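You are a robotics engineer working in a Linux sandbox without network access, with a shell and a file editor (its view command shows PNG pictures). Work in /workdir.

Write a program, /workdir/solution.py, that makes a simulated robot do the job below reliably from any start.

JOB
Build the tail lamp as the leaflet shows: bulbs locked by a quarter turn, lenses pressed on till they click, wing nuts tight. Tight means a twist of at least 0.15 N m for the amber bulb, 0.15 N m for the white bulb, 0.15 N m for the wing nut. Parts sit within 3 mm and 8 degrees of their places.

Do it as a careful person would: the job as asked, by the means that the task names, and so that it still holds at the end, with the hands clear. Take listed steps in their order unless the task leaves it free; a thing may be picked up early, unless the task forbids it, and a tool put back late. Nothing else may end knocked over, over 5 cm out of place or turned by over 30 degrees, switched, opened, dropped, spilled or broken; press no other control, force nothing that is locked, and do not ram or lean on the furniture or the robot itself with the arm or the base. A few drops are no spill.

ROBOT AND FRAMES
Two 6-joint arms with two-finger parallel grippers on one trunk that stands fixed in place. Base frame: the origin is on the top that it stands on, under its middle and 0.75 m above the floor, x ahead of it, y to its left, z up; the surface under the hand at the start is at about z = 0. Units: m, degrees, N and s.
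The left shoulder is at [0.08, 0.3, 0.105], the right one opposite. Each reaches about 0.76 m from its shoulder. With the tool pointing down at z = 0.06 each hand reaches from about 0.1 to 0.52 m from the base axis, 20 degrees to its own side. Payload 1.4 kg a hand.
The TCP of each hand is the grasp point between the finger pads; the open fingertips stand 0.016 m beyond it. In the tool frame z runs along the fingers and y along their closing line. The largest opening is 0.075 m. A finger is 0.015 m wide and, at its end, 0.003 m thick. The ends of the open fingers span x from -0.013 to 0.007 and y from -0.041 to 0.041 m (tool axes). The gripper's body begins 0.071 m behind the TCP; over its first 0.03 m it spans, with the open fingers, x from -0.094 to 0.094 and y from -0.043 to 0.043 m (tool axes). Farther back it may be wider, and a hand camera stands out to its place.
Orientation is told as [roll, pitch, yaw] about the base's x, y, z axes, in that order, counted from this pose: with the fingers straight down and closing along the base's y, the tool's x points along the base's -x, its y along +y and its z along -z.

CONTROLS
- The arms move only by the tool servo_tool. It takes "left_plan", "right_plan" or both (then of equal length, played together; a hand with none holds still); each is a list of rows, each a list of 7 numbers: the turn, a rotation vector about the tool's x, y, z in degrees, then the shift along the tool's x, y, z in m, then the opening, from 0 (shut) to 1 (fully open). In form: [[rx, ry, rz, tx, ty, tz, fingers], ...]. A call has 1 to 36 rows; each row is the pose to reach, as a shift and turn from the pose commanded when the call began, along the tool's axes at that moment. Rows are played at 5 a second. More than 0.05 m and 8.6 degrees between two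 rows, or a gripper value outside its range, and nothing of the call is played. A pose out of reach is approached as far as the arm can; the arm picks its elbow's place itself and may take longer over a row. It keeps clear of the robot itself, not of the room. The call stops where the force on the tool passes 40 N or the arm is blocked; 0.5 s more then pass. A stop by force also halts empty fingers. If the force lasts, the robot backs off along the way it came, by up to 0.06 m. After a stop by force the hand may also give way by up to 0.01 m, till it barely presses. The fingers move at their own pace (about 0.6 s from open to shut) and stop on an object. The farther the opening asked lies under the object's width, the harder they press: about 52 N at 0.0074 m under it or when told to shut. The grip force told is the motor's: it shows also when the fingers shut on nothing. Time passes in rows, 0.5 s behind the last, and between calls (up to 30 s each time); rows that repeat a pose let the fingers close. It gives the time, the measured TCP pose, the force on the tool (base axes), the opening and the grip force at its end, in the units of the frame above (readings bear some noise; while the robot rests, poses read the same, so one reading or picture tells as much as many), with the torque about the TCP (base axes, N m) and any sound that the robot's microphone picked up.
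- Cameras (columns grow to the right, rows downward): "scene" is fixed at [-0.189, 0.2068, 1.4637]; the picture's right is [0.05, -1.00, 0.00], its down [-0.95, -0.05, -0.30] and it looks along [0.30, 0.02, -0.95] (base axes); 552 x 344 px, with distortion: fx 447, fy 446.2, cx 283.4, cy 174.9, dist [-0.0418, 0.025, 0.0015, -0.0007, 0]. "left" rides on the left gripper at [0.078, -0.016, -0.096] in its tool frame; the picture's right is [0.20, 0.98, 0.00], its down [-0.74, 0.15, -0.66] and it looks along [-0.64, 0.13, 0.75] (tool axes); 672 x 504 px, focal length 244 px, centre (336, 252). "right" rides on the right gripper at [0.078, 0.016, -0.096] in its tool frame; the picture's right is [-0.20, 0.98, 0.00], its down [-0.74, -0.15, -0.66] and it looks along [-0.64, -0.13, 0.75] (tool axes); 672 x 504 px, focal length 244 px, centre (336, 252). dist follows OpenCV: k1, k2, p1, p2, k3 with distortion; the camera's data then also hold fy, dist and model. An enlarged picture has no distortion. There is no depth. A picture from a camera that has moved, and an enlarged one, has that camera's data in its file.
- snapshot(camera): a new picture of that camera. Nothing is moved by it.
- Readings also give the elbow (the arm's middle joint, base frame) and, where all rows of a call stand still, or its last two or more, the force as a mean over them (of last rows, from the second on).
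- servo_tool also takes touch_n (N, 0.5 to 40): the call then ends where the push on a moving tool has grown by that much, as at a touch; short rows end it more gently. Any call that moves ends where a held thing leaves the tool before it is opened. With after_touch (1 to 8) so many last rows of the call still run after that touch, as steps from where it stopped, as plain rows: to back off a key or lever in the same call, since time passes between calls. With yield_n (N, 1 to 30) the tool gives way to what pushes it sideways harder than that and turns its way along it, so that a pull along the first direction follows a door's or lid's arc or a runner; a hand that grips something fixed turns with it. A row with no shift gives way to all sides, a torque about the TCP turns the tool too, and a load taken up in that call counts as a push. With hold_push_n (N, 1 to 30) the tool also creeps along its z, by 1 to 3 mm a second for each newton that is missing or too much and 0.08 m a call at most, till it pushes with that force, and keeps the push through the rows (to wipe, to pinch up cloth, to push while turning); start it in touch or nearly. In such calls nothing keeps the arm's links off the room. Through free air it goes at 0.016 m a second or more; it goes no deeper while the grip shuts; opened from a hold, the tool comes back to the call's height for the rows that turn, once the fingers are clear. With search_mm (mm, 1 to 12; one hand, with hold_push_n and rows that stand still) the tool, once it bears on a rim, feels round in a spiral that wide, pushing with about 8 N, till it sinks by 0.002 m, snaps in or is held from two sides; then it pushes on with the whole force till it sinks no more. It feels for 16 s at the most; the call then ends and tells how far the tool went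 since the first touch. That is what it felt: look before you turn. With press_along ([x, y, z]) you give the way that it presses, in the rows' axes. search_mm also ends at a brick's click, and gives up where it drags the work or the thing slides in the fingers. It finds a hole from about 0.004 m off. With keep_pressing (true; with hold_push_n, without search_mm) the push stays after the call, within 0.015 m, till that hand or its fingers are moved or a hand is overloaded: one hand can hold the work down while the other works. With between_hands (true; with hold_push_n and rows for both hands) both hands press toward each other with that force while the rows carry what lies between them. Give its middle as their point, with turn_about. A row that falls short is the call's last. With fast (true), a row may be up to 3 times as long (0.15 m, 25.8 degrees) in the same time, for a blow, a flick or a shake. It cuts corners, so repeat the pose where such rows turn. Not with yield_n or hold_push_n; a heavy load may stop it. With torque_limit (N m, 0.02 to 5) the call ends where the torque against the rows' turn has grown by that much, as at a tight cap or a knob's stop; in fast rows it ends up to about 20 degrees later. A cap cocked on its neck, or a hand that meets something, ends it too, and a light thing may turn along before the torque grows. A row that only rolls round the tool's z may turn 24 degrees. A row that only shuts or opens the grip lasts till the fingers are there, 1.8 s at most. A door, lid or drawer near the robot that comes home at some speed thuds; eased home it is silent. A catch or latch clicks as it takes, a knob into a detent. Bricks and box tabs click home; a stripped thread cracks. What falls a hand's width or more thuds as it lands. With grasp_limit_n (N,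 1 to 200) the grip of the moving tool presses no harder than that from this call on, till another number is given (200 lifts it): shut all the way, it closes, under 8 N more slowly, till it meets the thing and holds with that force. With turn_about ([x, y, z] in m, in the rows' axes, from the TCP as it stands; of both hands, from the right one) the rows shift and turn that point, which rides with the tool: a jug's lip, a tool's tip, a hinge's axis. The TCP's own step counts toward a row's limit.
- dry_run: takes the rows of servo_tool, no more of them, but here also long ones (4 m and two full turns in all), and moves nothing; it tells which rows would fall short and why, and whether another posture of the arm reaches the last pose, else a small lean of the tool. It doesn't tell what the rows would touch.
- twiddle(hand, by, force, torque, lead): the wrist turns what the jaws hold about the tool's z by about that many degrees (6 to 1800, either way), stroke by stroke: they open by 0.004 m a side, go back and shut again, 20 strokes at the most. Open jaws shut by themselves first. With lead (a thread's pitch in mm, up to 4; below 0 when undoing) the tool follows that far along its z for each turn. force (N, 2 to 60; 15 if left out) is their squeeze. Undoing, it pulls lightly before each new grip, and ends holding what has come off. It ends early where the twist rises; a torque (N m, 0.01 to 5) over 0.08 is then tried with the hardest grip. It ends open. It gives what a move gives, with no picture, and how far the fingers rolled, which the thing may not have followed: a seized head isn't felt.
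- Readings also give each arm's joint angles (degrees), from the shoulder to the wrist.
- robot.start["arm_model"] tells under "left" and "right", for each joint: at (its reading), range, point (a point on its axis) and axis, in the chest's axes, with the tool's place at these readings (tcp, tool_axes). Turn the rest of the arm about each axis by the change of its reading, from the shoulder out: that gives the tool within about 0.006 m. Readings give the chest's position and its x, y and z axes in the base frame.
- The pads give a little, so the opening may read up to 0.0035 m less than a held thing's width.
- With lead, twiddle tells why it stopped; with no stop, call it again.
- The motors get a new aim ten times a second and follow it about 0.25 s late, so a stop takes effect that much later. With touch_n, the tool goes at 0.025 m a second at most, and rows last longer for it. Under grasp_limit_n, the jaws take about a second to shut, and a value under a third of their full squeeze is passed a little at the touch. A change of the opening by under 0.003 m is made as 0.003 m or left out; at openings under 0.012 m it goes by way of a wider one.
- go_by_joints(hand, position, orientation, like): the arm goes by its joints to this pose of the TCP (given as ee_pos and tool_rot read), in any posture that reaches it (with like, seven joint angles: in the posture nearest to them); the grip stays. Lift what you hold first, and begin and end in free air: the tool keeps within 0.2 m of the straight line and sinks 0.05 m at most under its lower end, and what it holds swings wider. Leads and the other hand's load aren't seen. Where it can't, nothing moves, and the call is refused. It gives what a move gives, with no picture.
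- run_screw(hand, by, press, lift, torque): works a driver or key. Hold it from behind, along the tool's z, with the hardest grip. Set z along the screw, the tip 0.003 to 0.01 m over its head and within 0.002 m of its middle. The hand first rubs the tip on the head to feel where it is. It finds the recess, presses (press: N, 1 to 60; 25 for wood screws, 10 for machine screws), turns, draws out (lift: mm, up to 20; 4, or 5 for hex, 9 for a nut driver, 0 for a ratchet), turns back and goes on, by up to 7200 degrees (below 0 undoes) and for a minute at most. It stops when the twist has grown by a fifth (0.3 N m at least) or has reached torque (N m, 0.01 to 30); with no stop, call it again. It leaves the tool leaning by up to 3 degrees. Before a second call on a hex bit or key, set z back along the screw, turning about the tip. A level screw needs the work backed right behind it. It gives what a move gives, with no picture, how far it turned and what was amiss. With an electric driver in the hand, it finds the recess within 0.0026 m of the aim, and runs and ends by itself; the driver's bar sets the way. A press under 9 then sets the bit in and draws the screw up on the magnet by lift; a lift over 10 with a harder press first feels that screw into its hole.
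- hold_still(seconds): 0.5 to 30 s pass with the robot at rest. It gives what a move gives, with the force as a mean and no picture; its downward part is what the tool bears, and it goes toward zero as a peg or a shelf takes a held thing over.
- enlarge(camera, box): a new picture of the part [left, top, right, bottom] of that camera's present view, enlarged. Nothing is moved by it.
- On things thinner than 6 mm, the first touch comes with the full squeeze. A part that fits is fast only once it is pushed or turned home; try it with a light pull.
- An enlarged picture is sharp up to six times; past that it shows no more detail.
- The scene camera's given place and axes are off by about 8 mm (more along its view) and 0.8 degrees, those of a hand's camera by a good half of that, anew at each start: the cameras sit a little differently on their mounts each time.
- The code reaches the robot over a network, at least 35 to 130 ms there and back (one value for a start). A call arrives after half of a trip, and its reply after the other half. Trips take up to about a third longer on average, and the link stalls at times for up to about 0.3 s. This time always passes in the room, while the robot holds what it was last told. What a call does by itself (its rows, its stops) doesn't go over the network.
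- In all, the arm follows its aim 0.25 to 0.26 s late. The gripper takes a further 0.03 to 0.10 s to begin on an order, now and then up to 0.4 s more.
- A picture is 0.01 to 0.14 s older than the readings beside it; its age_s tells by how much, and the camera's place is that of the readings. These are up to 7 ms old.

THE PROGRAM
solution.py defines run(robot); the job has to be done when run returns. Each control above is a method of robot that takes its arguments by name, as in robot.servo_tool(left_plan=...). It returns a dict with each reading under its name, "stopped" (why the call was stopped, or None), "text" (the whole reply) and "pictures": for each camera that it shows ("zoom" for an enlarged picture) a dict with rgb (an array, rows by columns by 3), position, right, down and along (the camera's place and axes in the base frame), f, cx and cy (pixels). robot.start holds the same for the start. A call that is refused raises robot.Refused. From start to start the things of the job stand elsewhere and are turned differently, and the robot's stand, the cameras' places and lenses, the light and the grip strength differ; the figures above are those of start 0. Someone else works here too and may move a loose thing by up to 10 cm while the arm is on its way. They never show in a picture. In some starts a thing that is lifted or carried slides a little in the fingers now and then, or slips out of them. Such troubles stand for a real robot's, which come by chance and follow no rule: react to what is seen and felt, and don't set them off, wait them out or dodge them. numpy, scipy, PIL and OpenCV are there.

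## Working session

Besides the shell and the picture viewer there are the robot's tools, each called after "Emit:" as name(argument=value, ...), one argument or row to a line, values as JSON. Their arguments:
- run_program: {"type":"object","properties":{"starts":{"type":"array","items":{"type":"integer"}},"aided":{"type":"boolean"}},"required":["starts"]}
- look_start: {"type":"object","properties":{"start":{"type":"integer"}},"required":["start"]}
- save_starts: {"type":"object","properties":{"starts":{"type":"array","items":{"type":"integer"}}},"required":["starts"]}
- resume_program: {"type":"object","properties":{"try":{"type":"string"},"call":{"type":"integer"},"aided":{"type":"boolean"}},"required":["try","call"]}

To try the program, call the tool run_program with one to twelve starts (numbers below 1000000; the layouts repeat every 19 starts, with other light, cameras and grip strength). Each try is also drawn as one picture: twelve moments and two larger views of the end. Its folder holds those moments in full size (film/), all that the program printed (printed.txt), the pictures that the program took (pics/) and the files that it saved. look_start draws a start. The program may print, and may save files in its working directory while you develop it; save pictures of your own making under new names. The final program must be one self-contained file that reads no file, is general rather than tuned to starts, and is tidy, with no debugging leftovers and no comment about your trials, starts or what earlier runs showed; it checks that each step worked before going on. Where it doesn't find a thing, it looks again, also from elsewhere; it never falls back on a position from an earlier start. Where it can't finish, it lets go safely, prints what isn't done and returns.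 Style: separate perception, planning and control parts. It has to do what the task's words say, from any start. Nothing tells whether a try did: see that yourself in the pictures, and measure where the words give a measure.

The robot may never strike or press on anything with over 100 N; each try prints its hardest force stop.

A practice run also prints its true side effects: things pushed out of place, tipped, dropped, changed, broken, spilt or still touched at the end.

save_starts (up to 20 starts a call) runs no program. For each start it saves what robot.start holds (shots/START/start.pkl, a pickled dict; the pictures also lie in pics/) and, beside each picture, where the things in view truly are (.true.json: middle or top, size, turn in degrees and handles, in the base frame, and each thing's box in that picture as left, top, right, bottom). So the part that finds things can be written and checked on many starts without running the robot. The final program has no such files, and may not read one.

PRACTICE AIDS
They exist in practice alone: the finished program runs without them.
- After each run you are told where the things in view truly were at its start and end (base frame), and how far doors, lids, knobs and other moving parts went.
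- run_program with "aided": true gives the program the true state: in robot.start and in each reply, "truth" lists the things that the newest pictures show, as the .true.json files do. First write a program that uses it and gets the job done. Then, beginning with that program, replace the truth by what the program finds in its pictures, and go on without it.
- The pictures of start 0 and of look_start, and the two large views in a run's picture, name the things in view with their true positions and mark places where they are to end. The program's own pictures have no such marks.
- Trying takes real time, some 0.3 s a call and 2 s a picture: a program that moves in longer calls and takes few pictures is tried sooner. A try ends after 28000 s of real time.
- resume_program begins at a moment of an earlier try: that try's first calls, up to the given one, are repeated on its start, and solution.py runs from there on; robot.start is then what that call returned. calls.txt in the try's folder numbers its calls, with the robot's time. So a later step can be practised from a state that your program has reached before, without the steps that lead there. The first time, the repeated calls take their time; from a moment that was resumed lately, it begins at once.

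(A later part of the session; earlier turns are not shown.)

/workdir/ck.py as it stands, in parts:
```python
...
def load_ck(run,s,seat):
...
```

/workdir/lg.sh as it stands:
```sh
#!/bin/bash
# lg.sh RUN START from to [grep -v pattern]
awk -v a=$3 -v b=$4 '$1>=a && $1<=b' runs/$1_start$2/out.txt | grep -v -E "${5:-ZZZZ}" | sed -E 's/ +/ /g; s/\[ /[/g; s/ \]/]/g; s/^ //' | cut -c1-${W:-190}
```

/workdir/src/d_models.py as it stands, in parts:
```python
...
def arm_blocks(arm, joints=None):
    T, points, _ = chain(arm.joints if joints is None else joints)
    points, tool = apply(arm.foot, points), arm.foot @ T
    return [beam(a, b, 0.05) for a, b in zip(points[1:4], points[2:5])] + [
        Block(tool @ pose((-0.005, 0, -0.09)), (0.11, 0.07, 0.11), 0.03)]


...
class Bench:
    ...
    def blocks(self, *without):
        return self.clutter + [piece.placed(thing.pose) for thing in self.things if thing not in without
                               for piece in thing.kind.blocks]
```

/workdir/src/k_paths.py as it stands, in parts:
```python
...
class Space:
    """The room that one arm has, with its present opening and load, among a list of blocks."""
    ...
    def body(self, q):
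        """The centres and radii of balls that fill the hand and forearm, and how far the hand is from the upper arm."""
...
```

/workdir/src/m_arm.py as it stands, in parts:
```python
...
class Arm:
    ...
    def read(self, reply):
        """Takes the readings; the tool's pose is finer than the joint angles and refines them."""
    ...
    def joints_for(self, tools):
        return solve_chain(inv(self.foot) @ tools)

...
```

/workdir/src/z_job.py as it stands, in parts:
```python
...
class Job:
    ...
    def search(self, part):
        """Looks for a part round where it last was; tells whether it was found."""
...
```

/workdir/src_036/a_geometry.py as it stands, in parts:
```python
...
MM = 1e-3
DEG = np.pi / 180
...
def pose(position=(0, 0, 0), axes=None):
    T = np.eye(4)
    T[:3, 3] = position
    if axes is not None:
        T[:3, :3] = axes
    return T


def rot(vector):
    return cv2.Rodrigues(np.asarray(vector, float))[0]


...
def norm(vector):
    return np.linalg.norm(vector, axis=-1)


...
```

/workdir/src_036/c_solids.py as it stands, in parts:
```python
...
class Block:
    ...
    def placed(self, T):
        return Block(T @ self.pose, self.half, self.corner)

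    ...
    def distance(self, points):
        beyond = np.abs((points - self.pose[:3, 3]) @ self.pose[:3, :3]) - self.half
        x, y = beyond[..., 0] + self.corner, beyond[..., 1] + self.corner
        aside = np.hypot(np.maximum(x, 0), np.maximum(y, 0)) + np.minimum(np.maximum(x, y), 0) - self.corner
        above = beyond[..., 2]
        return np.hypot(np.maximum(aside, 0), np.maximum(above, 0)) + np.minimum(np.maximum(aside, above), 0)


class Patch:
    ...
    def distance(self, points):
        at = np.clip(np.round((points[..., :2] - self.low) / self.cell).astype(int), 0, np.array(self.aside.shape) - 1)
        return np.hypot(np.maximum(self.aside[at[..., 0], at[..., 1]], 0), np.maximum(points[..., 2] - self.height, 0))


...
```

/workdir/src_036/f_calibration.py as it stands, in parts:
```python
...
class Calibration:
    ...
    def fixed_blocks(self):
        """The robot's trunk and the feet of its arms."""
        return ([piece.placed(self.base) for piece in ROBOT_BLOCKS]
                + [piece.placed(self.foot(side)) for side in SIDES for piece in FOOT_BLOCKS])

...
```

```bash
cd /workdir && cat show.py; python3 show.py 040 62 3 0.62 680 685 702 705 712 713 724 727 raw
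```

```text
"""python3 show.py RUN START cols scale n1 n2-n3 ... [raw] -> tmp/a.png : recorded pictures with the fitted outlines"""
from lib import *
ALLK={k.name:k for k in STOCK+[LAMP]}
def records(run,s): return pickle.load(open(f'/workdir/runs/{run}_start{s}/rec.pkl','rb'))
def view_of(run,s,r):
    rgb=cv2.imread(f'/workdir/runs/{run}_start{s}/r{r["n"]:04d}.jpg')[...,::-1]
    return View(dict(rgb=rgb,f=r['f'],cx=r['c'][0]+.5,cy=r['c'][1]+.5),r['cam'],[(a,eval(b)) for a,b in r['grip']])
def scene_of(r): return [(a,eval(b)) for a,b in r['scene']]
def pic(run,s,n,R=None,raw=False):
    R=[r for r in (R or records(run,s)) if r['n']==n];v=view_of(run,s,R[0]);sc=672/v.rgb.shape[1]
    im=cv2.resize(v.rgb.astype(np.uint8),None,fx=sc,fy=sc,interpolation=cv2.INTER_CUBIC);last={}
    for r in R:
        k=(r['name'],tuple(np.round(r['T'][:3,3],2)))
        if k not in last or r['score']>last[k]['score']+.15: last[k]=r
    for r in last.values():
        if not raw: draw(view_of(run,s,r),r['out'],eval(r['solids']),scene_of(r),sc,im=im)
    cv2.putText(im,f'{s}:{n} '+' '.join(f"{r['name'][:9]} {r['score']:.2f}" for r in last.values()),(3,18),0,.6,(255,0,255),2);return im
if __name__=='__main__':
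    a=sys.argv[1:];raw='raw' in a;a=[x for x in a if x!='raw'];run,s0,cols,sc=a[0],a[1],int(a[2]),float(a[3]);ims=[]
    for p in a[4:]:
        s=s0
        if ':' in p: s,p=p.split(':')
        R=records(run,s);lo,hi=map(int,(p.split('-')*2)[:2])
        ims+=[pic(run,s,n,R,raw) for n in sorted({r['n'] for r in R if lo<=r['n']<=hi})]
    grid(ims,cols,sc=sc);print(len(ims))
8
```

View /workdir/tmp/a.png

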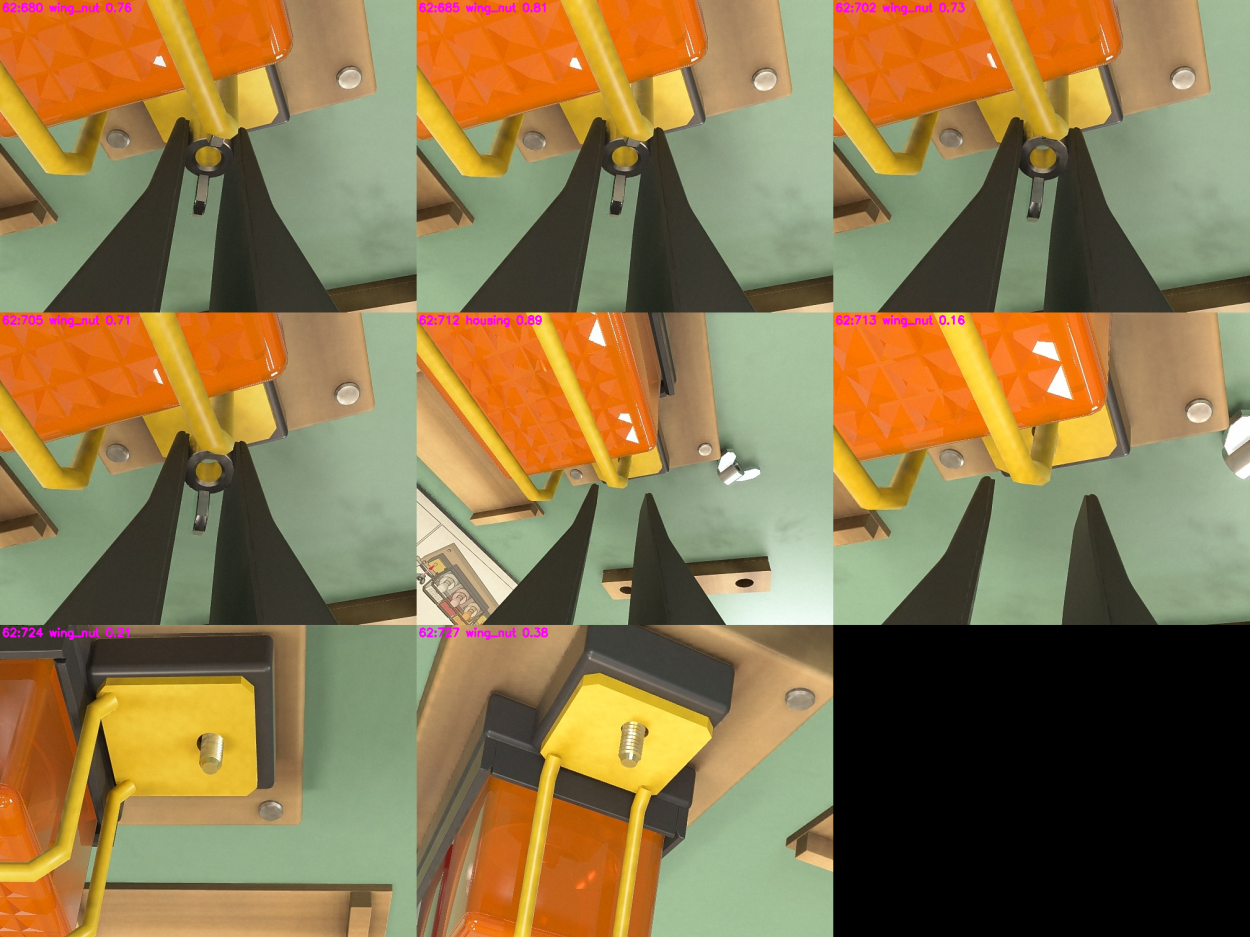

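```bash
cd /workdir && cat > t55.py <<'EOF'
import glob,re,sys,numpy as np
for d in sum([sorted(glob.glob(f'runs/{r}_start*')) for r in sys.argv[1:]],[]):
    L=open(d+'/out.txt').read().split('\n');g=''
    for i,l in enumerate(L):
        if '>> perform HOP wing nut' in l and 'final=True' in l: g=re.search(r'(left|right) g\d+',l)[0]
        if 'line_up' in l and 'wing nut' in l and '->' in l:
            f=lambda s,k:np.array(re.search(k+r' \[([^\]]*)\]',s)[1].split(),float)
            a=f(L[i+1],'load');st=re.search(r'\[([^\]]*)\]',l)[1].split();y=126*np.sign(float(st[4]))
            set_=[x for x in L[i-3:i] if 'settle' in x];R=np.array(re.search(r'\[([^\]]*)\]',set_[-1])[1].split(),float)[:3]
            from scipy.spatial.transform import Rotation as Ro
            M=Ro.from_rotvec(R,degrees=True).as_matrix();cx=M[:2,0]/np.linalg.norm(M[:2,0]);cy=np.array([-cx[1],cx[0]])
            fits=[x for x in L[i-6:i] if 'fit wing' in x][-2:]
            j=i+2;zs=[]
            while 'goes_in' not in L[j] and '!!' not in L[j]:
                if ' ST ' in L[j]: zs.append(f(L[j],'load')[5])
                j+=1
            if '!!' in L[j]: print(d[5:],'lost');continue
            b=f(L[j+1],'load');e0=a[3:5]-(0,y);e1=b[3:5]-(0,y)
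            nxt=next((x for x in L[j:j+60] if 'fit wing_nut' in x and 'True' in L[j]),'')
            print(d[5:8],d[14:],l.split()[0],g,'cam out %4.0f'%np.degrees(np.arccos(cx[1]*np.sign(y))),'from %4.1f %4.1f'%(e0@cx,e0@cy),'to %4.1f %4.1f'%(e1@cx,e1@cy),'z',zs,'IN ' if 'True' in L[j] else '-- ',' '.join(x.split()[5] for x in fits),'|',' '.join(nxt.split()[5:6]))
EOF
python3 t55.py 039 040
```

```text
039 51 716 right g0 cam out  150 from -0.4  0.1 to -2.1  0.2 z [np.float64(44.0), np.float64(43.9), np.float64(39.2)] IN  0.71 0.72 | 0.6
039 51 987 right g0 cam out  150 from -0.5 -0.5 to -1.5  0.6 z [np.float64(43.3), np.float64(42.6), np.float64(39.7)] IN  0.75 0.75 | 0.87
039 66 754 left g2 cam out  180 from -0.3  0.6 to -0.9 -0.6 z [np.float64(42.2), np.float64(41.2)] IN  0.68 0.74 | 0.79
039 66 1046 right g2 cam out  150 from -0.1 -0.3 to  0.0  0.2 z [np.float64(44.4), np.float64(41.4)] IN  0.78 0.77 | 0.6
040 57 625 left g0 cam out  150 from -0.4  0.5 to -0.2  0.2 z [np.float64(43.3), np.float64(41.3)] IN  0.66 0.7 | 0.73
040 57 862 left g0 cam out  150 from -0.1 -0.3 to  0.6 -0.4 z [np.float64(43.4), np.float64(43.2), np.float64(43.0), np.float64(42.8)] --  0.62 0.71 | 
040 57 875 left g0 cam out  150 from -0.4 -0.3 to  0.4  0.2 z [np.float64(43.4), np.float64(43.4), np.float64(43.2), np.float64(43.0)] --  0.68 0.72 | 
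040 57 893 left g0 cam out  150 from -1.2 -1.6 to -1.5 -0.6 z [np.float64(44.0), np.float64(43.3), np.float64(42.7), np.float64(38.5)] IN  0.62 0.71 | 0.67
040 60 710 left g0 cam out  150 from -0.2  0.7 to -1.2 -0.3 z [np.float64(42.8), np.float64(40.7)] IN  0.77 0.76 | 0.75
040 60 939 left g1 cam out  180 from -0.6 -0.4 to -0.0  0.1 z [np.float64(41.3), np.float64(39.4)] IN  0.47 0.6 | 0.8
040 61 703 left g0 cam out  150 from -0.3  0.7 to  0.7 -0.5 z [np.float64(43.2), np.float64(43.2), np.float64(43.0), np.float64(42.6)] --  0.71 0.69 | 
040 61 719 left g0 cam out  150 from -0.3  0.9 to -0.8 -0.9 z [np.float64(42.6), np.float64(42.6), np.float64(42.7), np.float64(42.2)] --  0.73 0.74 | 
040 61 736 left g0 cam out  150 from -0.8  1.7 to -0.1  0.3 z [np.float64(42.2), np.float64(42.2)] IN  0.75 0.76 | 0.11
040 61 856 left g0 cam out  150 from -0.2  0.9 to -0.3 -0.4 z [np.float64(43.5), np.float64(43.4), np.float64(43.2), np.float64(42.9)] --  0.76 0.74 | 
040 61 881 left g0 cam out  150 from -0.2  0.6 to -0.5 -1.2 z [np.float64(43.2), np.float64(43.2), np.float64(43.0), np.float64(42.7)] --  0.71 0.75 | 
040 61 893 left g0 cam out  150 from -1.0  1.7 to  0.0 -0.4 z [np.float64(43.6), np.float64(43.4), np.float64(43.3), np.float64(42.9)] --  0.81 0.76 | 
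040 61 905 left g0 cam out  150 from  0.6 -0.5 to  1.7 -2.1 z [np.float64(43.3), np.float64(43.2), np.float64(43.0), np.float64(42.6)] --  0.81 0.74 | 
040 61 918 left g0 cam out  150 from -1.1  0.3 to -0.3 -0.7 z [np.float64(42.1), np.float64(41.9)] IN  0.73 0.71 | 0.8
040 61 1183 left g1 cam out  180 from -0.3 -0.0 to  0.1 -0.7 z [np.float64(41.5), np.float64(41.0)] IN  0.67 0.56 | 0.8
040 62 686 left g0 cam out  150 from -0.2  1.0 to -0.2 -0.6 z [np.float64(43.9), np.float64(43.9), np.float64(43.7), np.float64(42.0)] --  0.81 0.78 | 
040 62 705 left g0 cam out  150 from -0.1  0.5 to  0.5 -0.9 z [np.float64(42.0), np.float64(41.9)] IN  0.71 0.78 | 0.16
040 62 790 left g0 cam out  180 from  0.1  0.8 to -0.4 -0.0 z [np.float64(41.8), np.float64(41.8)] IN  0.59 0.67 | 0.48
040 64 699 left g0 cam out  150 from -0.4  0.7 to -0.6 -0.4 z [np.float64(42.9), np.float64(40.3)] IN  0.67 0.65 | 0.76
040 64 938 left g1 cam out  180 from -0.4 -0.3 to  1.0 -0.5 z [np.float64(45.0), np.float64(43.3), np.float64(39.0)] IN  0.61 0.66 | 0.79
040 67 777 right g0 cam out  150 from -0.2  0.1 to -0.8 -1.5 z [np.float64(42.8), np.float64(42.7), np.float64(42.2), np.float64(41.8)] --  0.68 0.7 | 
040 67 798 right g0 cam out  150 from -0.1  0.5 to -0.6 -0.6 z [np.float64(43.0), np.float64(42.8), np.float64(42.5), np.float64(42.3)] --  0.64 0.7 | 
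040 67 822 right g0 cam out  150 from  0.6  1.6 to -0.2 -1.1 z [np.float64(47.0), np.float64(46.8), np.float64(42.5), np.float64(41.8)] --  0.59 0.7 | 
040 67 841 right g0 cam out  150 from -1.0 -0.8 to -0.5 -1.3 z [np.float64(45.0), np.float64(42.7), np.float64(42.4), np.float64(41.8)] --  0.64 0.65 | 
040 67 867 right g0 cam out  150 from -1.4  1.0 to -0.6 -1.5 z [np.float64(42.7), np.float64(42.5), np.float64(42.2), np.float64(41.6)] --  0.63 0.69 | 
040 67 886 right g0 cam out  150 from  0.5 -0.1 to -0.2 -0.9 z [np.float64(45.1), np.float64(42.5), np.float64(42.1), np.float64(41.9)] --  0.71 0.7 | 
040 67 938 left g0 cam out  150 from -0.1  0.2 to -1.3 -0.5 z [np.float64(43.6), np.float64(40.4)] IN  0.7 0.72 | 0.76
040 67 1186 right g0 cam out  150 from -0.1 -0.8 to -0.8  0.0 z [np.float64(43.6), np.float64(41.2)] IN  0.68 0.72 | 0.81
040 68 820 left g0 cam out  150 from -0.3  0.5 to -0.8 -0.2 z [np.float64(42.9), np.float64(40.3)] IN  0.72 0.73 | 0.74
040 68 1057 right g0 cam out  150 from  0.0 -0.7 to -3.0  0.2 z [np.float64(43.4), np.float64(43.1), np.float64(42.8), np.float64(38.5)] IN  0.7 0.72 | 0.7
040 69 720 left g0 cam out  150 from -0.4  0.6 to -2.0 -0.6 z [np.float64(42.9), np.float64(39.8)] IN  0.79 0.79 | 0.73
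040 69 974 right g0 cam out  150 from -0.2 -0.7 to -1.1  0.9 z [np.float64(44.8), np.float64(43.9), np.float64(39.7)] IN  0.65 0.7 | 0.77
```

```bash
cd /workdir && W=150 ./lg.sh 040 61 763 775 'ST|fit housing'; W=150 ./lg.sh 039 66 690 730 'ST|fit housing|settle' | tail -32;  W=150 ./lg.sh 039 66 995 1004 'ST|fit housing|settle'
```

```text
763 1081.8 fit wing_nut 122 0.25 [-0.03 -0.02 -2.09 -0.06 -1.5 -0.38]
763 1081.8 >> search wing nut[9 129 49]
768 1091.5 look_for wing nut (. .) . -> None
771 1098.9 fit wing_nut 22 0.36 [0. 0. 22.05 5.48 8.44 0.]
771 1098.9 fit wing_nut 10 0.1 [0. 0. -1.27 -1.8 1.88 0.]
771 1098.9 fit wing_nut 18 0.44 [0. 0. -11.45 -1.31 10.21 0.]
771 1098.9 fit wing_nut 0 0.0 [0. 0. 0. 0. 0. 0.]
771 1098.9 fit wing_nut 0 0.0 [0. 0. 0. 0. 0. 0.]
771 1098.9 look_for wing nut (. . .) . -> None
773 1103.8 fit wing_nut 22 0.36 [0. 0. 22.05 5.48 8.44 0.]
773 1103.8 fit wing_nut 0 0.0 [0. 0. 0. 0. 0. 0.]
773 1103.8 fit wing_nut 10 0.1 [0. 0. -1.27 -1.8 1.88 0.]
773 1103.8 fit wing_nut 0 0.0 [0. 0. 0. 0. 0. 0.]
773 1103.8 fit wing_nut 0 0.0 [0. 0. 0. 0. 0. 0.]
773 1103.8 fit wing_nut 0 0.0 [0. 0. 0. 0. 0. 0.]
773 1103.8 fit wing_nut 29 0.28 [0. 0. 1.54 0.78 5.47 0.]
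773 1103.8 fit wing_nut 16 0.12 [0. 0. 13.71 -0.3 2.42 0.]
773 1103.8 fit wing_nut 11 0.27 [0. 0. -5.28 0.02 2.87 0.]
773 1103.8 look_for wing nut (. . . .) . -> None
773 1103.8 search -> False
773 1103.8 !! examine the wing nut was not seen clearly
773 1103.8 >> recover wing nut y0.126
774 1105.9 back_off left -> None
774 1105.9 next_move -> HOP wing nut[-177 -232 7] left g16 final=False cost 16.9 to [-52. 91. -91. -138. -150. 6.] q [-77. 42. 71. 56. -17. 57.]
774 1105.9 >> examine HOP wing nut[-177 -232 7] left g16 final=False cost 16.9 to [-52. 91. -91. -138. -150. 6.] q [-77. 42. 71. 56. -17. 57.]
704 1027.6 next_move -> HOP wing nut[-107 -223 7] left g10 final=False cost 8.2 to [0. -34. 177. -122. -222. 2.] q [-76. 34. 98. 70. 20. 42.]
704 1027.6 >> perform HOP wing nut[-107 -223 7] left g10 final=False cost 8.2 to [0. -34. 177. -122. -222. 2.] q [-76. 34. 98. 70. 20. 42.] wing nut y
707 1033.3 fit wing_nut 148 0.84 [0.76 1.29 -1.56 0.01 2.57 0.09]
710 1038.4 sink left 0.003375 . -> 0.001616
710 1038.4 come_down left wing nut[-107 -220 7] [-141.7 -77.2 -38. -112.1 -231. 17.1] 0.046 -> None
711 1040.3 close_on left wing nut[-107 -220 7] . 25 -> None
714 1045.9 fit wing_nut 118 0.35 [0.1 0.05 0.06 -0.12 -0.03 0.09]
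714 1045.9 fit wing_nut 109 0.4 [-1.89 -0.18 -0.04 -0.44 -1.81 0.34]
716 1050.2 sink left 0.005 . -> 0.001684
719 1054.2 put_down left [0. -34.3 176.7 -122.2 -221.6 2.5] -> None
719 1054.2 next_move -> HOP wing nut[-124 -222 9] left g0 final=True cost 0.4 to [0. 0. 60. 0. 126. 43.] q [-52. 12. 117. 52. -1. -53.]
719 1054.2 >> examine HOP wing nut[-124 -222 9] left g0 final=True cost 0.4 to [0. 0. 60. 0. 126. 43.] q [-52. 12. 117. 52. -1. -53.]
721 1058.6 fit wing_nut 38 0.53 [0. 0. -3.62 1.7 -9.43 0.]
721 1058.6 fit wing_nut 27 0.67 [0. 0. 0.1 -3.63 2.9 0.]
721 1058.6 review . . -> ()
722 1058.6 fit wing_nut 124 0.27 [0.04 0.01 0.91 1.57 0.3 0.07]
722 1058.6 >> search wing nut[-127 -219 9]
726 1065.1 fit wing_nut 26 0.69 [0. 0. 0.13 1.08 -0.24 0.]
726 1065.1 fit wing_nut 23 0.83 [0. 0. 0.72 0.31 -0.06 0.]
726 1065.1 look_for wing nut (. .) . -> wing nut[-121 -219 9]
726 1065.1 search -> True
726 1065.1 !! examine the wing nut was not seen clearly
726 1065.1 >> recover wing nut y0.126
727 1066.4 back_off left -> None
727 1066.4 next_move -> HOP wing nut[-121 -219 9] left g2 final=True cost 2.8 to [0. 0. 90. 0. 126. 43.] q [-45. 22. 108. 61. -12. -46.]
727 1066.4 >> examine HOP wing nut[-121 -219 9] left g2 final=True cost 2.8 to [0. 0. 90. 0. 126. 43.] q [-45. 22. 108. 61. -12. -46.]
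729 1069.4 fit wing_nut 39 0.9 [0. 0. 0.94 -0.07 0.3 0.]
729 1069.4 fit wing_nut 29 0.9 [0. 0. 0.21 -1.02 1.01 0.]
729 1069.4 review . . -> ()
730 1069.4 fit wing_nut 132 0.8 [-0.14 0.02 0.43 -0.38 0.28 0.05]
730 1069.4 next_move -> HOP wing nut[-122 -218 9] left g2 final=True cost 2.8 to [0. 0. 90. 0. 126. 43.] q [-45. 21. 109. 60. -12. -46.]
730 1069.4 >> perform HOP wing nut[-122 -218 9] left g2 final=True cost 2.8 to [0. 0. 90. 0. 126. 43.] q [-45. 21. 109. 60. -12. -46.] wing nut y0.126
998 1562.9 fit wing_nut 28 0.61 [0. 0. 17.56 -6.71 -4.05 0.]
998 1562.9 review . . -> ()
999 1562.9 fit wing_nut 124 0.44 [-0.06 0.03 0.15 1.24 -0.92 -0.43]
999 1562.9 >> search wing nut[-127 -145 9]
1003 1568.6 fit wing_nut 26 0.85 [0. 0. -0.94 -0.39 -0.9 0.]
1003 1568.6 fit wing_nut 23 0.83 [0. 0. -0.85 -0.65 -0.91 0.]
1003 1568.6 look_for wing nut (. .) . -> wing nut[-122 -146 9]
1003 1568.6 search -> True
1003 1568.6 !! examine the wing nut was not seen clearly
1003 1568.6 >> recover wing nut y-0.126
1004 1569.9 back_off left -> None
1004 1569.9 next_move -> HOP wing nut[-122 -146 9] right g2 final=True cost 1.8 to [0. 0. -60. 0. -126. 43.] q [83. 47. 68. 67. -14. -85.]
1004 1569.9 >> examine HOP wing nut[-122 -146 9] right g2 final=True cost 1.8 to [0. 0. -60. 0. -126. 43.] q [83. 47. 68. 67. -14. -85.]
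```

```bash
cd /workdir && W=150 ./lg.sh 040 61 1094 1135 'ST|fit |settle' | head -24; echo; W=170 ./lg.sh 040 67 1103 1150 'ST|fit housing|settle'; echo;  W=170 ./lg.sh 040 67 700 730 'fit housing|settle'
```

```text
1094 1633.7 inspect left wing nut[0 126 44] 0.0015 -> [-0.9 -2.8 -122.1 0.4 125.9 35.5]
1094 1633.7 CHECKPOINT seat12 rss 360
1094 1633.7 >> fill wing nut y-0.126
1094 1633.7 next_move -> None
1094 1633.7 >> search_everywhere wing nut

1103 1752.1 fit wing_nut 113 0.65 [-0.86 -0.89 -13.29 0.54 0.32 0.04]
1103 1752.1 fit wing_nut 120 0.31 [0.24 6.75 -3.83 1.28 1.1 1.33]
1103 1752.1 fit wing_nut 110 0.32 [-7.25 9.07 2.6 1. 0.82 0.53]
1103 1752.1 fit wing_nut 108 0.31 [1.87 3.44 -1.99 0.66 2.19 1.5]
1103 1752.1 fit wing_nut 107 0.23 [-4.3 3.07 2.59 0.74 2.76 1.51]
1103 1752.1 fit wing_nut 104 0.29 [1.27 9.36 -1.67 1.51 1.16 1.45]
1103 1752.1 fit wing_nut 101 0.24 [2.26 4.3 0.41 1.71 1.5 2.15]
1103 1752.1 fit wing_nut 113 0.3 [-3.39 0.16 9.29 1.45 1.69 0.93]
1103 1752.1 fit wing_nut 111 0.32 [-3.06 2.76 -2.76 1.13 1.45 1.29]
1103 1752.1 fit wing_nut 104 0.4 [-6.19 4.32 1.32 0.93 2.51 1.25]
1103 1752.1 fit wing_nut 113 0.65 [-0.35 0.37 15.09 0.11 0.13 0.48]
1103 1752.1 fit wing_nut 113 0.65 [-0.58 -0.16 0.8 0.32 0.22 0.25]
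1103 1752.1 inspect left wing nut[0 126 44] 0.0015 -> [-1.2 -0.4 45.8 0.7 126.2 35.]
1103 1752.1 CHECKPOINT seat12 rss 342
1103 1752.1 >> fill wing nut y-0.126
1103 1752.1 next_move -> HOP wing nut[-186 -73 6] right g12 final=False cost 15.8 to [-81. 47. -47. -204. 75. 6.] q [34. 1. 135. 59. 7. 24.]
1103 1752.1 >> examine HOP wing nut[-186 -73 6] right g12 final=False cost 15.8 to [-81. 47. -47. -204. 75. 6.] q [34. 1. 135. 59. 7. 24.]
1109 1766.0 fit wing_nut 32 0.88 [0. 0. 0.22 0.07 -0.65 0.]
1109 1766.0 review . . -> ()
1110 1766.0 fit wing_nut 151 0.7 [-2.81 -0.44 -0.59 -0.98 -0.34 -1.11]
1110 1766.0 next_move -> HOP wing nut[-187 -74 6] right g12 final=False cost 15.8 to [-81. 47. -47. -204. 75. 6.] q [33. 1. 135. 58. 7. 24.]
1110 1766.0 >> perform HOP wing nut[-187 -74 6] right g12 final=False cost 15.8 to [-81. 47. -47. -204. 75. 6.] q [33. 1. 135. 58. 7. 24.] wing nut y-0.126
1113 1770.6 fit wing_nut 149 0.72 [-2.99 -0.47 -0.27 -0.3 0.35 -0.19]
1116 1776.0 sink right 0.003398 . -> 0.001703
1116 1776.0 come_down right wing nut[-187 -74 6] [13.4 -164.5 1.8 -180.8 -73.2 17.5] 0.046 -> None
1117 1778.1 close_on right wing nut[-187 -74 6] . 25 -> None
1120 1782.5 fit wing_nut 146 0.63 [0.18 -0.27 0.11 0.88 0.59 0.34]
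1120 1782.5 fit wing_nut 150 0.71 [1.45 -2.9 0.38 0.57 0.51 1.54]
1122 1787.0 sink right 0.005 . -> 0.002093
1125 1791.3 put_down right [-80.9 46.7 -46.7 -203.6 74.9 6.5] -> None
1125 1791.3 next_move -> HOP wing nut[-198 78 7] left g10 final=False cost 8.3 to [-8. 29. -148. -136. 120. 2.] q [-55. 24. 112. 48. -30. -84.]
1125 1791.3 >> examine HOP wing nut[-198 78 7] left g10 final=False cost 8.3 to [-8. 29. -148. -136. 120. 2.] q [-55. 24. 112. 48. -30. -84.]
1131 1806.1 fit wing_nut 32 0.88 [0. 0. 6.21 0.71 1.96 0.]
1131 1806.1 review . . -> ()
1132 1806.1 fit wing_nut 155 0.72 [-12.73 -9.4 -3.74 -0.81 0.81 -0.63]
1132 1806.1 next_move -> HOP wing nut[-198 81 7] left g8 final=False cost 8.3 to [-8. 29. -148. -136. 120. 2.] q [-52. 25. 114. 45. -36. -83.]
1132 1806.1 >> perform HOP wing nut[-198 81 7] left g8 final=False cost 8.3 to [-8. 29. -148. -136. 120. 2.] q [-52. 25. 114. 45. -36. -83.] wing nut y-0.126
1135 1811.8 fit wing_nut 159 0.72 [-14.03 -9.16 -0.82 -0.95 -0.42 0.56]
1139 1818.9 << servo_tool the left forearm leant on something, up to 7 N
1139 1818.9 sink left 0.003988 . -> 0.000409
1139 1818.9 come_down left wing nut[-199 81 7] [40.5 -139.1 13.2 -188.9 86.7 16.6] 0.046 -> None
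1140 1822.4 << servo_tool the left forearm leant on something, up to 7 N
1141 1824.0 << servo_tool the left forearm leant on something, up to 7 N
1141 1824.0 !! close_on the fingers closed to 12 mm on the wing nut
1141 1824.0 !! perform the fingers closed to 12 mm on the wing nut
1141 1824.0 >> recover wing nut y-0.126
1142 1825.3 << servo_tool the left forearm leant on something, up to 7 N
1144 1828.2 back_off left -> None
1144 1828.2 next_move -> HOP wing nut[-199 81 7] left g10 final=False cost 9.3 to [0. -34. 177. -135. 40. 2.] q [-55. 23. 114. 46. -30. -85.]
1144 1828.2 >> examine HOP wing nut[-199 81 7] left g10 final=False cost 9.3 to [0. -34. 177. -135. 40. 2.] q [-55. 23. 114. 46. -30. -85.]
1146 1831.2 fit wing_nut 35 0.31 [0. 0. -67.53 -8.93 -9.48 0.]
1146 1831.2 review . . -> (wing nut[-199 81 7])
1146 1831.2 >> search wing nut[-199 81 7]
1150 1836.4 fit wing_nut 31 0.81 [0. 0. 1.57 1.38 0.98 0.]
1150 1836.4 fit wing_nut 18 0.78 [0. 0. 2.09 1.39 1.33 0.]
1150 1836.4 look_for wing nut (. .) . -> wing nut[-211 72 9]
1150 1836.4 search -> True
1150 1836.4 next_move -> HOP wing nut[-211 72 9] right g0 final=True cost 0.5 to [0. 0. -60. 0. -126. 43.] q [71. 12. 117. 52. 1. 22.]
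1150 1836.4 >> examine HOP wing nut[-211 72 9] right g0 final=True cost 0.5 to [0. 0. -60. 0. -126. 43.] q [71. 12. 117. 52. 1. 22.]

700 1083.0 put_down right [-90. -0. -0. -196. 71. 6.5] -> None
700 1083.0 ST put_down r tcp [-196.2 82.7 51.5] w 46.2 slack [0.1 -1.3 -1.5 1.1 -0. 0.] F [0. -0.1 -3.5] T [0.1 -0.02 0.]
700 1083.0 next_move -> HOP wing nut[-196 81 7] left g9 final=False cost 8.4 to [13. 23. 118. -138. 201. 2.] q [-73. -0. 135. 10. -11. 15.]
700 1083.0 >> examine HOP wing nut[-196 81 7] left g9 final=False cost 8.4 to [13. 23. 118. -138. 201. 2.] q [-73. -0. 135. 10. -11. 15.]
706 1099.7 fit wing_nut 35 0.77 [0. 0. -7.17 -2.16 -2.24 0.]
706 1099.7 review . . -> ()
707 1099.7 fit wing_nut 158 0.65 [-2.24 -18.05 6.26 -0.6 -0.55 1.26]
707 1099.7 next_move -> HOP wing nut[-199 79 7] left g9 final=False cost 8.4 to [13. 23. 118. -137. 201. 2.] q [-73. 0. 135. 11. -11. 15.]
707 1099.7 >> perform HOP wing nut[-199 79 7] left g9 final=False cost 8.4 to [13. 23. 118. -137. 201. 2.] q [-73. 0. 135. 11. -11. 15.] wing nut y0.126
710 1107.4 fit wing_nut 129 0.56 [-0.4 -29.62 1.25 1.4 0.26 0.19]
713 1112.7 sink left 0.003009 . -> 0.00121
713 1112.7 ST sink l tcp [-198. 91. 17.9] w 46.2 slack [-0.3 1.3 0.2 -0.2 0.3 -0.3] F [0.1 4.4 3.8] T [-0.1 -0.11 0.02]
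713 1112.7 come_down left wing nut[-197 79 7] [107.6 105.9 -35. -198.6 90.8 16.5] 0.046 -> None
713 1112.7 ST come_down l tcp [-198. 91. 17.9] w 46.2 slack [-0.3 1.3 0.2 -0.2 0.3 -0.3] F [0.1 4.4 3.8] T [-0.1 -0.11 0.02]
714 1115.3 close_on left wing nut[-197 79 7] . 25 -> None
714 1115.3 ST close_on l tcp [-198. 90.7 17.9] w 30.2 slack [-0.3 1.3 0.2 -0.1 0.2 -0.3] F [-0.7 0.4 3.] T [0.11 0.04 -0.02]
717 1121.9 fit wing_nut 115 0.5 [-0.14 0.28 -0.04 -0.07 -0.01 -0.33]
717 1121.9 fit wing_nut 113 0.52 [-0.93 1.64 -0.03 -0.18 -0.26 -1.85]
719 1126.4 << servo_tool stopped in row 5 (left hand): the held thing left the tool; the commanded pose is now the measured one
719 1126.4 !! sink stopped in row 5 (left hand): the held thing left the tool; the commanded pose is now the measured one
719 1126.4 !! put_down stopped in row 5 (left hand): the held thing left the tool; the commanded pose is now the measured one
719 1126.4 !! perform stopped in row 5 (left hand): the held thing left the tool; the commanded pose is now the measured one
719 1126.4 >> recover wing nut y0.126
728 1138.2 back_off left -> wing nut[-134 204 9]
728 1138.2 ST back_off l tcp [-123.4 172.2 86.6] w 45.6 slack [0.5 0.9 -1. 0.8 1.1 1.2] F [-1.9 5.3 -0.7] T [-0.13 0.05 0.11]
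728 1138.2 >> search wing nut[-134 204 8]
```

```bash
cd /workdir && cat > t56.py <<'EOF'
from ck import *
cal,bench,arms,pl=load_ck('040',67,12);arm=arms['left']
tool=pose(np.array([-188.9,86.7,16.6])*MM,rot(np.array([40.5,-139.1,13.2])*DEG));q=arm.joints_for(tool);print(q/DEG)
sp=Space(arm,pl.blocks(),.046);c,r,_=sp.body(q[None]);c=c[0]
for t in bench.things:
    d=np.min([p.placed(t.pose).distance(c) for p in t.kind.blocks],0)-r
    if d.min()<.04: print(t.kind.name,d.argmin(),len(r),round(d.min()*1e3,1),np.round(d[-7:]*1e3))
print(np.round(c[-7:]*1e3));print([round(((p.distance(c)-r).min())*1e3) for p in cal.fixed_blocks()+bench.clutter+arm_blocks(arms['right'])])
EOF
python3 t56.py; ls runs/040_start67/film | head -20; grep -n "^11[0-9][0-9]" runs/040_start67/calls.txt | sed -n '36,44p' | cut -c1-200
```

```text
[-52.47  25.05 114.37  44.86 -36.56 -83.11]
housing 72 105 12.1 [352. 294. 237. 182. 127.  65.  42.]
guard 104 105 3.5 [334. 271. 209. 147.  86.  45.   3.]
seal 72 105 34.3 [377. 315. 254. 195. 137.  79.  51.]
amber lens 104 105 8.2 [340. 277. 215. 153.  92.  48.   8.]
amber bulb 104 105 33.3 [364. 301. 239. 176. 115.  74.  33.]
wing nut 104 105 35.4 [354. 294. 234. 176. 120.  64.  35.]
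[[-202.  314.  345.]
 [-170.  274.  309.]
 [-138.  234.  272.]
 [-106.  194.  236.]
 [ -74.  154.  199.]
 [ -76.  158.  125.]
 [ -49.  123.  122.]]
[64, 70, 164, 229, 154, 145, 215, 180, 174, 572, 570, 672, 705, 401, 401, 207, 285, 449, 320]
00_0s.png
01_47s.png
02_112s.png
03_232s.png
04_360s.png
05_556s.png
06_767s.png
07_947s.png
08_1166s.png
09_1593s.png
10_1966s.png
11_2357s.png
1135:1135 1812.0 s enlarge
1136:1136 1814.2 s servo_tool
1137:1137 1815.6 s servo_tool
1138:1138 1816.9 s servo_tool
1139:1139 1818.9 s servo_tool
1140:1140 1822.4 s servo_tool
1141:1141 1824.0 s servo_tool
1142:1142 1825.3 s servo_tool
1143:1143 1826.9 s servo_tool
```

```bash
cd /workdir && W=200 ./lg.sh 039 51 575 600 'fit housing|settle|next_move' | head -24; echo; W=200 ./lg.sh 040 68 691 716 'fit housing|settle|next_move' | head -30; echo; W=200 ./lg.sh 040 68 568 600 'settle|next_move' | head -30
```

```text
575 836.9 fit white_lens 294 0.83 [2.26 -0.74 -0.26 0.01 2.62 1.01]
575 836.9 inspect right white lens[0 -62 60] 0.0015 -> [1.2 -2.4 89.9 0.3 -58.4 36.]
575 836.9 CHECKPOINT seat10 rss 344
575 836.9 >> fill guard y0.0
575 836.9 >> examine HOP guard[82 -151 32] right g1 final=True cost 0.6 to [0. 0. 0. 0. 0. 34.] q [5. 16. 98. 55. -3. 15.]
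578 842.9 fit guard 399 0.93 [0. 0. -0.35 0.31 -0.18 0.]
578 842.9 review . . -> ()
579 842.9 fit guard 469 0.97 [-0.14 -0.19 0.23 -0.09 0.07 0.53]
579 842.9 >> perform HOP guard[82 -151 32] right g1 final=True cost 0.6 to [0. 0. 0. 0. 0. 34.] q [5. 16. 98. 55. -3. 15.] guard y0.0
582 847.2 fit guard 525 0.94 [-0.13 -0.15 -0.08 -0.32 0.58 0.37]
585 851.7 come_down right guard[82 -151 32] [15.6 167.3 -1.6 79.4 -150.9 72.1] 0.075 -> None
585 851.7 ST come_down r tcp [78.9 -150. 72.5] w 75.0 slack [0.3 -0.1 0.2 -0.3 0. 0.3] F [2.2 0. 1.1] T [0.02 -0.01 0.06]
586 853.2 close_on right guard[82 -151 32] . 45 -> None
586 853.2 ST close_on r tcp [78.9 -150. 72.5] w 65.3 slack [0.3 -0.1 0.2 -0.3 0.1 0.3] F [2.5 -1.2 1.7] T [0.08 0.09 0.03]
587 856.1 << servo_tool stopped in row 7 (right hand): the held thing left the tool; the commanded pose is now the measured one
587 856.1 !! perform stopped in row 7 (right hand): the held thing left the tool; the commanded pose is now the measured one
587 856.1 >> recover guard y0.0
593 862.9 back_off right -> guard[82 -151 67]
593 862.9 ST back_off r tcp [78.7 -150.6 139.5] w 75.0 slack [0. 1.1 -1.3 0.9 -0. 0.] F [-7. -0.4 -3.2] T [-0.04 -0.06 0.01]
593 862.9 >> search guard[82 -151 32]
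597 867.0 fit guard 453 0.95 [0. 0. -1.08 -1.31 -1.65 0.]
597 867.0 fit guard 305 0.95 [0. 0. -1.31 -1.07 -2.44 0.]
597 867.0 look_for guard (. .) . -> guard[84 -149 32]
597 867.0 search -> True

691 964.3 fit white_lens 236 0.97 [0.03 -0.33 -0.19 -0.03 0.11 0.57]
691 964.3 inspect right white lens[0 -62 60] 0.0015 -> [-0.2 -0.3 89.9 0.1 -61.9 35.6]
691 964.3 CHECKPOINT seat10 rss 362
691 964.3 >> fill guard y0.0
691 964.3 >> examine HOP guard[201 -290 32] right g3 final=False cost 7.2 to [0. 0. 0. -183. 20. 0.] q [12. 39. 67. 56. -7. 22.]
694 972.9 fit guard 399 0.91 [0. 0. -0.4 0.53 -0.1 0.]
694 972.9 review . . -> ()
695 972.9 fit guard 461 0.94 [-0. -0.19 0.17 0.49 -0.77 1.41]
695 972.9 >> perform HOP guard[202 -291 32] right g3 final=False cost 7.2 to [0. 0. 0. -183. 20. 0.] q [12. 39. 67. 57. -8. 22.] guard y0.0
698 979.6 fit guard 348 0.98 [-0.09 -0.06 -0.1 -0.41 2.1 0.66]
703 986.1 come_down right guard[202 -289 32] [16.7 159.2 -2.9 198.4 -289.8 67.1] 0.056 -> None
703 986.1 ST come_down r tcp [198. -287.7 66.] w 56.3 slack [0.3 -0.2 0.2 -0. -0.1 0.3] F [2.2 0.1 0.9] T [0.04 0.02 0.01]
704 988.1 close_on right guard[202 -289 32] . 45 -> None
704 988.1 ST close_on r tcp [197.9 -287.5 65.9] w 31.7 slack [0.2 -0.2 0.2 0. -0. 0.2] F [3. 0.8 1.1] T [0.03 0.11 0.01]
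706 994.0 << servo_tool stopped in row 6 (right hand): the held thing left the tool; the commanded pose is now the measured one
706 994.0 !! put_down stopped in row 6 (right hand): the held thing left the tool; the commanded pose is now the measured one
706 994.0 !! perform stopped in row 6 (right hand): the held thing left the tool; the commanded pose is now the measured one
706 994.0 >> recover guard y0.0
712 1001.5 back_off right -> guard[168 -285 207]
712 1001.5 ST back_off r tcp [154.8 -288.7 278.1] w 56.3 slack [-0.1 1.3 -1.4 1.3 0. 0.] F [-8.1 -0.7 -7.7] T [0.06 -0.11 0.03]
712 1001.5 >> search guard[168 -285 30]
716 1006.5 fit guard 280 0.95 [0. 0. -2.03 -1.77 -0.82 0.]
716 1006.5 fit guard 245 0.93 [0. 0. -2.04 -1.46 -2.67 0.]
716 1006.5 look_for guard (. .) . -> guard[188 -291 32]
716 1006.5 search -> True
716 1006.5 >> examine HOP guard[188 -291 32] right g4 final=False cost 10.0 to [0. 0. 0. -183. 20. 0.] q [15. 19. 103. 21. -15. 19.]

568 795.8 fit amber_lens 263 0.96 [0.03 -0.52 0. 0.31 0.16 -0.26]
568 795.8 inspect left amber lens[0 62 60] 0.0015 -> [0. -0.5 -0.1 0.5 62.2 34.7]
568 795.8 CHECKPOINT seat8 rss 362
568 795.8 >> fill red lens y0.0
568 795.8 >> examine HOP red lens[124 -419 25] right g1 final=True cost 0.9 to [0. 0. 90. 0. 0. 40.] q [-6. 25. 94. 49. 6. -25.]
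572 805.5 fit housing 0 0.0 [0. 0. 0. 0. 0. 0.]
572 805.5 fit guard 277 0.76 [0. 0. 0.64 -2.26 0.84 0.]
572 805.5 fit red_lens 123 0.71 [0. 0. -0.02 -0.4 0.44 0.]
572 805.5 review . . -> ()
573 805.5 fit red_lens 336 0.71 [-0.06 0.23 -0. 0.02 0.1 -0.29]
573 805.5 >> perform HOP red lens[124 -419 25] right g1 final=True cost 1.0 to [0. 0. 90. 0. 0. 40.] q [-6. 25. 94. 49. 6. -25.] red lens y0.0
576 810.1 fit red_lens 347 0.72 [0.25 -0.26 0.08 -0.08 -0.4 0.18]
579 814.4 come_down right red lens[124 -419 25] [-28.6 162.7 3.8 120.9 -419.8 41.3] 0.075 -> None
579 814.4 ST come_down r tcp [121. -419.8 40.5] w 74.9 slack [-0.3 -0.3 0.3 0.2 -0.2 -0.3] F [4.5 0.1 0.3] T [0.03 0.02 -0.02]
580 816.4 close_on right red lens[124 -419 25] . 45 -> None
580 816.4 ST close_on r tcp [120.9 -419.5 40.4] w 55.4 slack [-0.3 -0.3 0.2 0.2 -0.1 -0.3] F [1.4 1.1 0.3] T [0.01 -0.02 0.04]
584 823.9 fit housing 333 0.93 [0.12 0.08 0.02 -0.3 1.23 -0.1]
585 823.9 fit red_lens 302 0.12 [0.02 0.15 0.07 0.25 -0.11 -0.3]
585 823.9 fit red_lens 276 0.56 [3.92 -0.2 -0.14 -0.13 0.45 -6.6]
585 823.9 !! perform the way is out of reach
585 823.9 >> recover red lens y0.0
589 829.2 back_off right -> None
589 829.2 ST back_off r tcp [-21.5 -32.2 145.3] w 55.0 slack [0.1 -0.6 -1.6 1.3 0.1 -0.1] F [5.4 7.8 4.6] T [-0.01 0.01 0.] load [1.9 0.2 89.8 -22.8 -29.7 98.1]
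591 831.8 fit red_lens 283 0.65 [-0.07 0.23 0.27 -0.1 -0.08 0.31]
591 831.8 fit red_lens 282 0.65 [-0.28 0.2 0.25 -0.12 -0.13 0.41]
593 837.0 sink right 0.005 . -> 0.00219
593 837.0 ST sink r tcp [-203.5 -2.5 46.2] w 55.0 slack [0.4 2.4 0.5 -0.8 -0.7 0.8] F [0.6 -5.6 4.8] T [0.08 0.08 0.09] load [-0.1 0.1 89.9 -203.8 -1.1 -0.7]
596 841.4 put_down right [0. 0. 90. -203.7 -0. 0.] -> None
596 841.4 ST put_down r tcp [-202.7 0.3 86.1] w 74.9 slack [0. -1.4 -1.4 0.9 0.1 -0.] F [0.4 -0.9 -4.7] T [0.07 -0.03 0.03]
596 841.4 >> examine HOP red lens[-203 -1 25] left g1 final=True cost 0.4 to [-0. -0. -90. 0. 0. 40.] q [-73. -11. 133. 44. -5. 16.]
```

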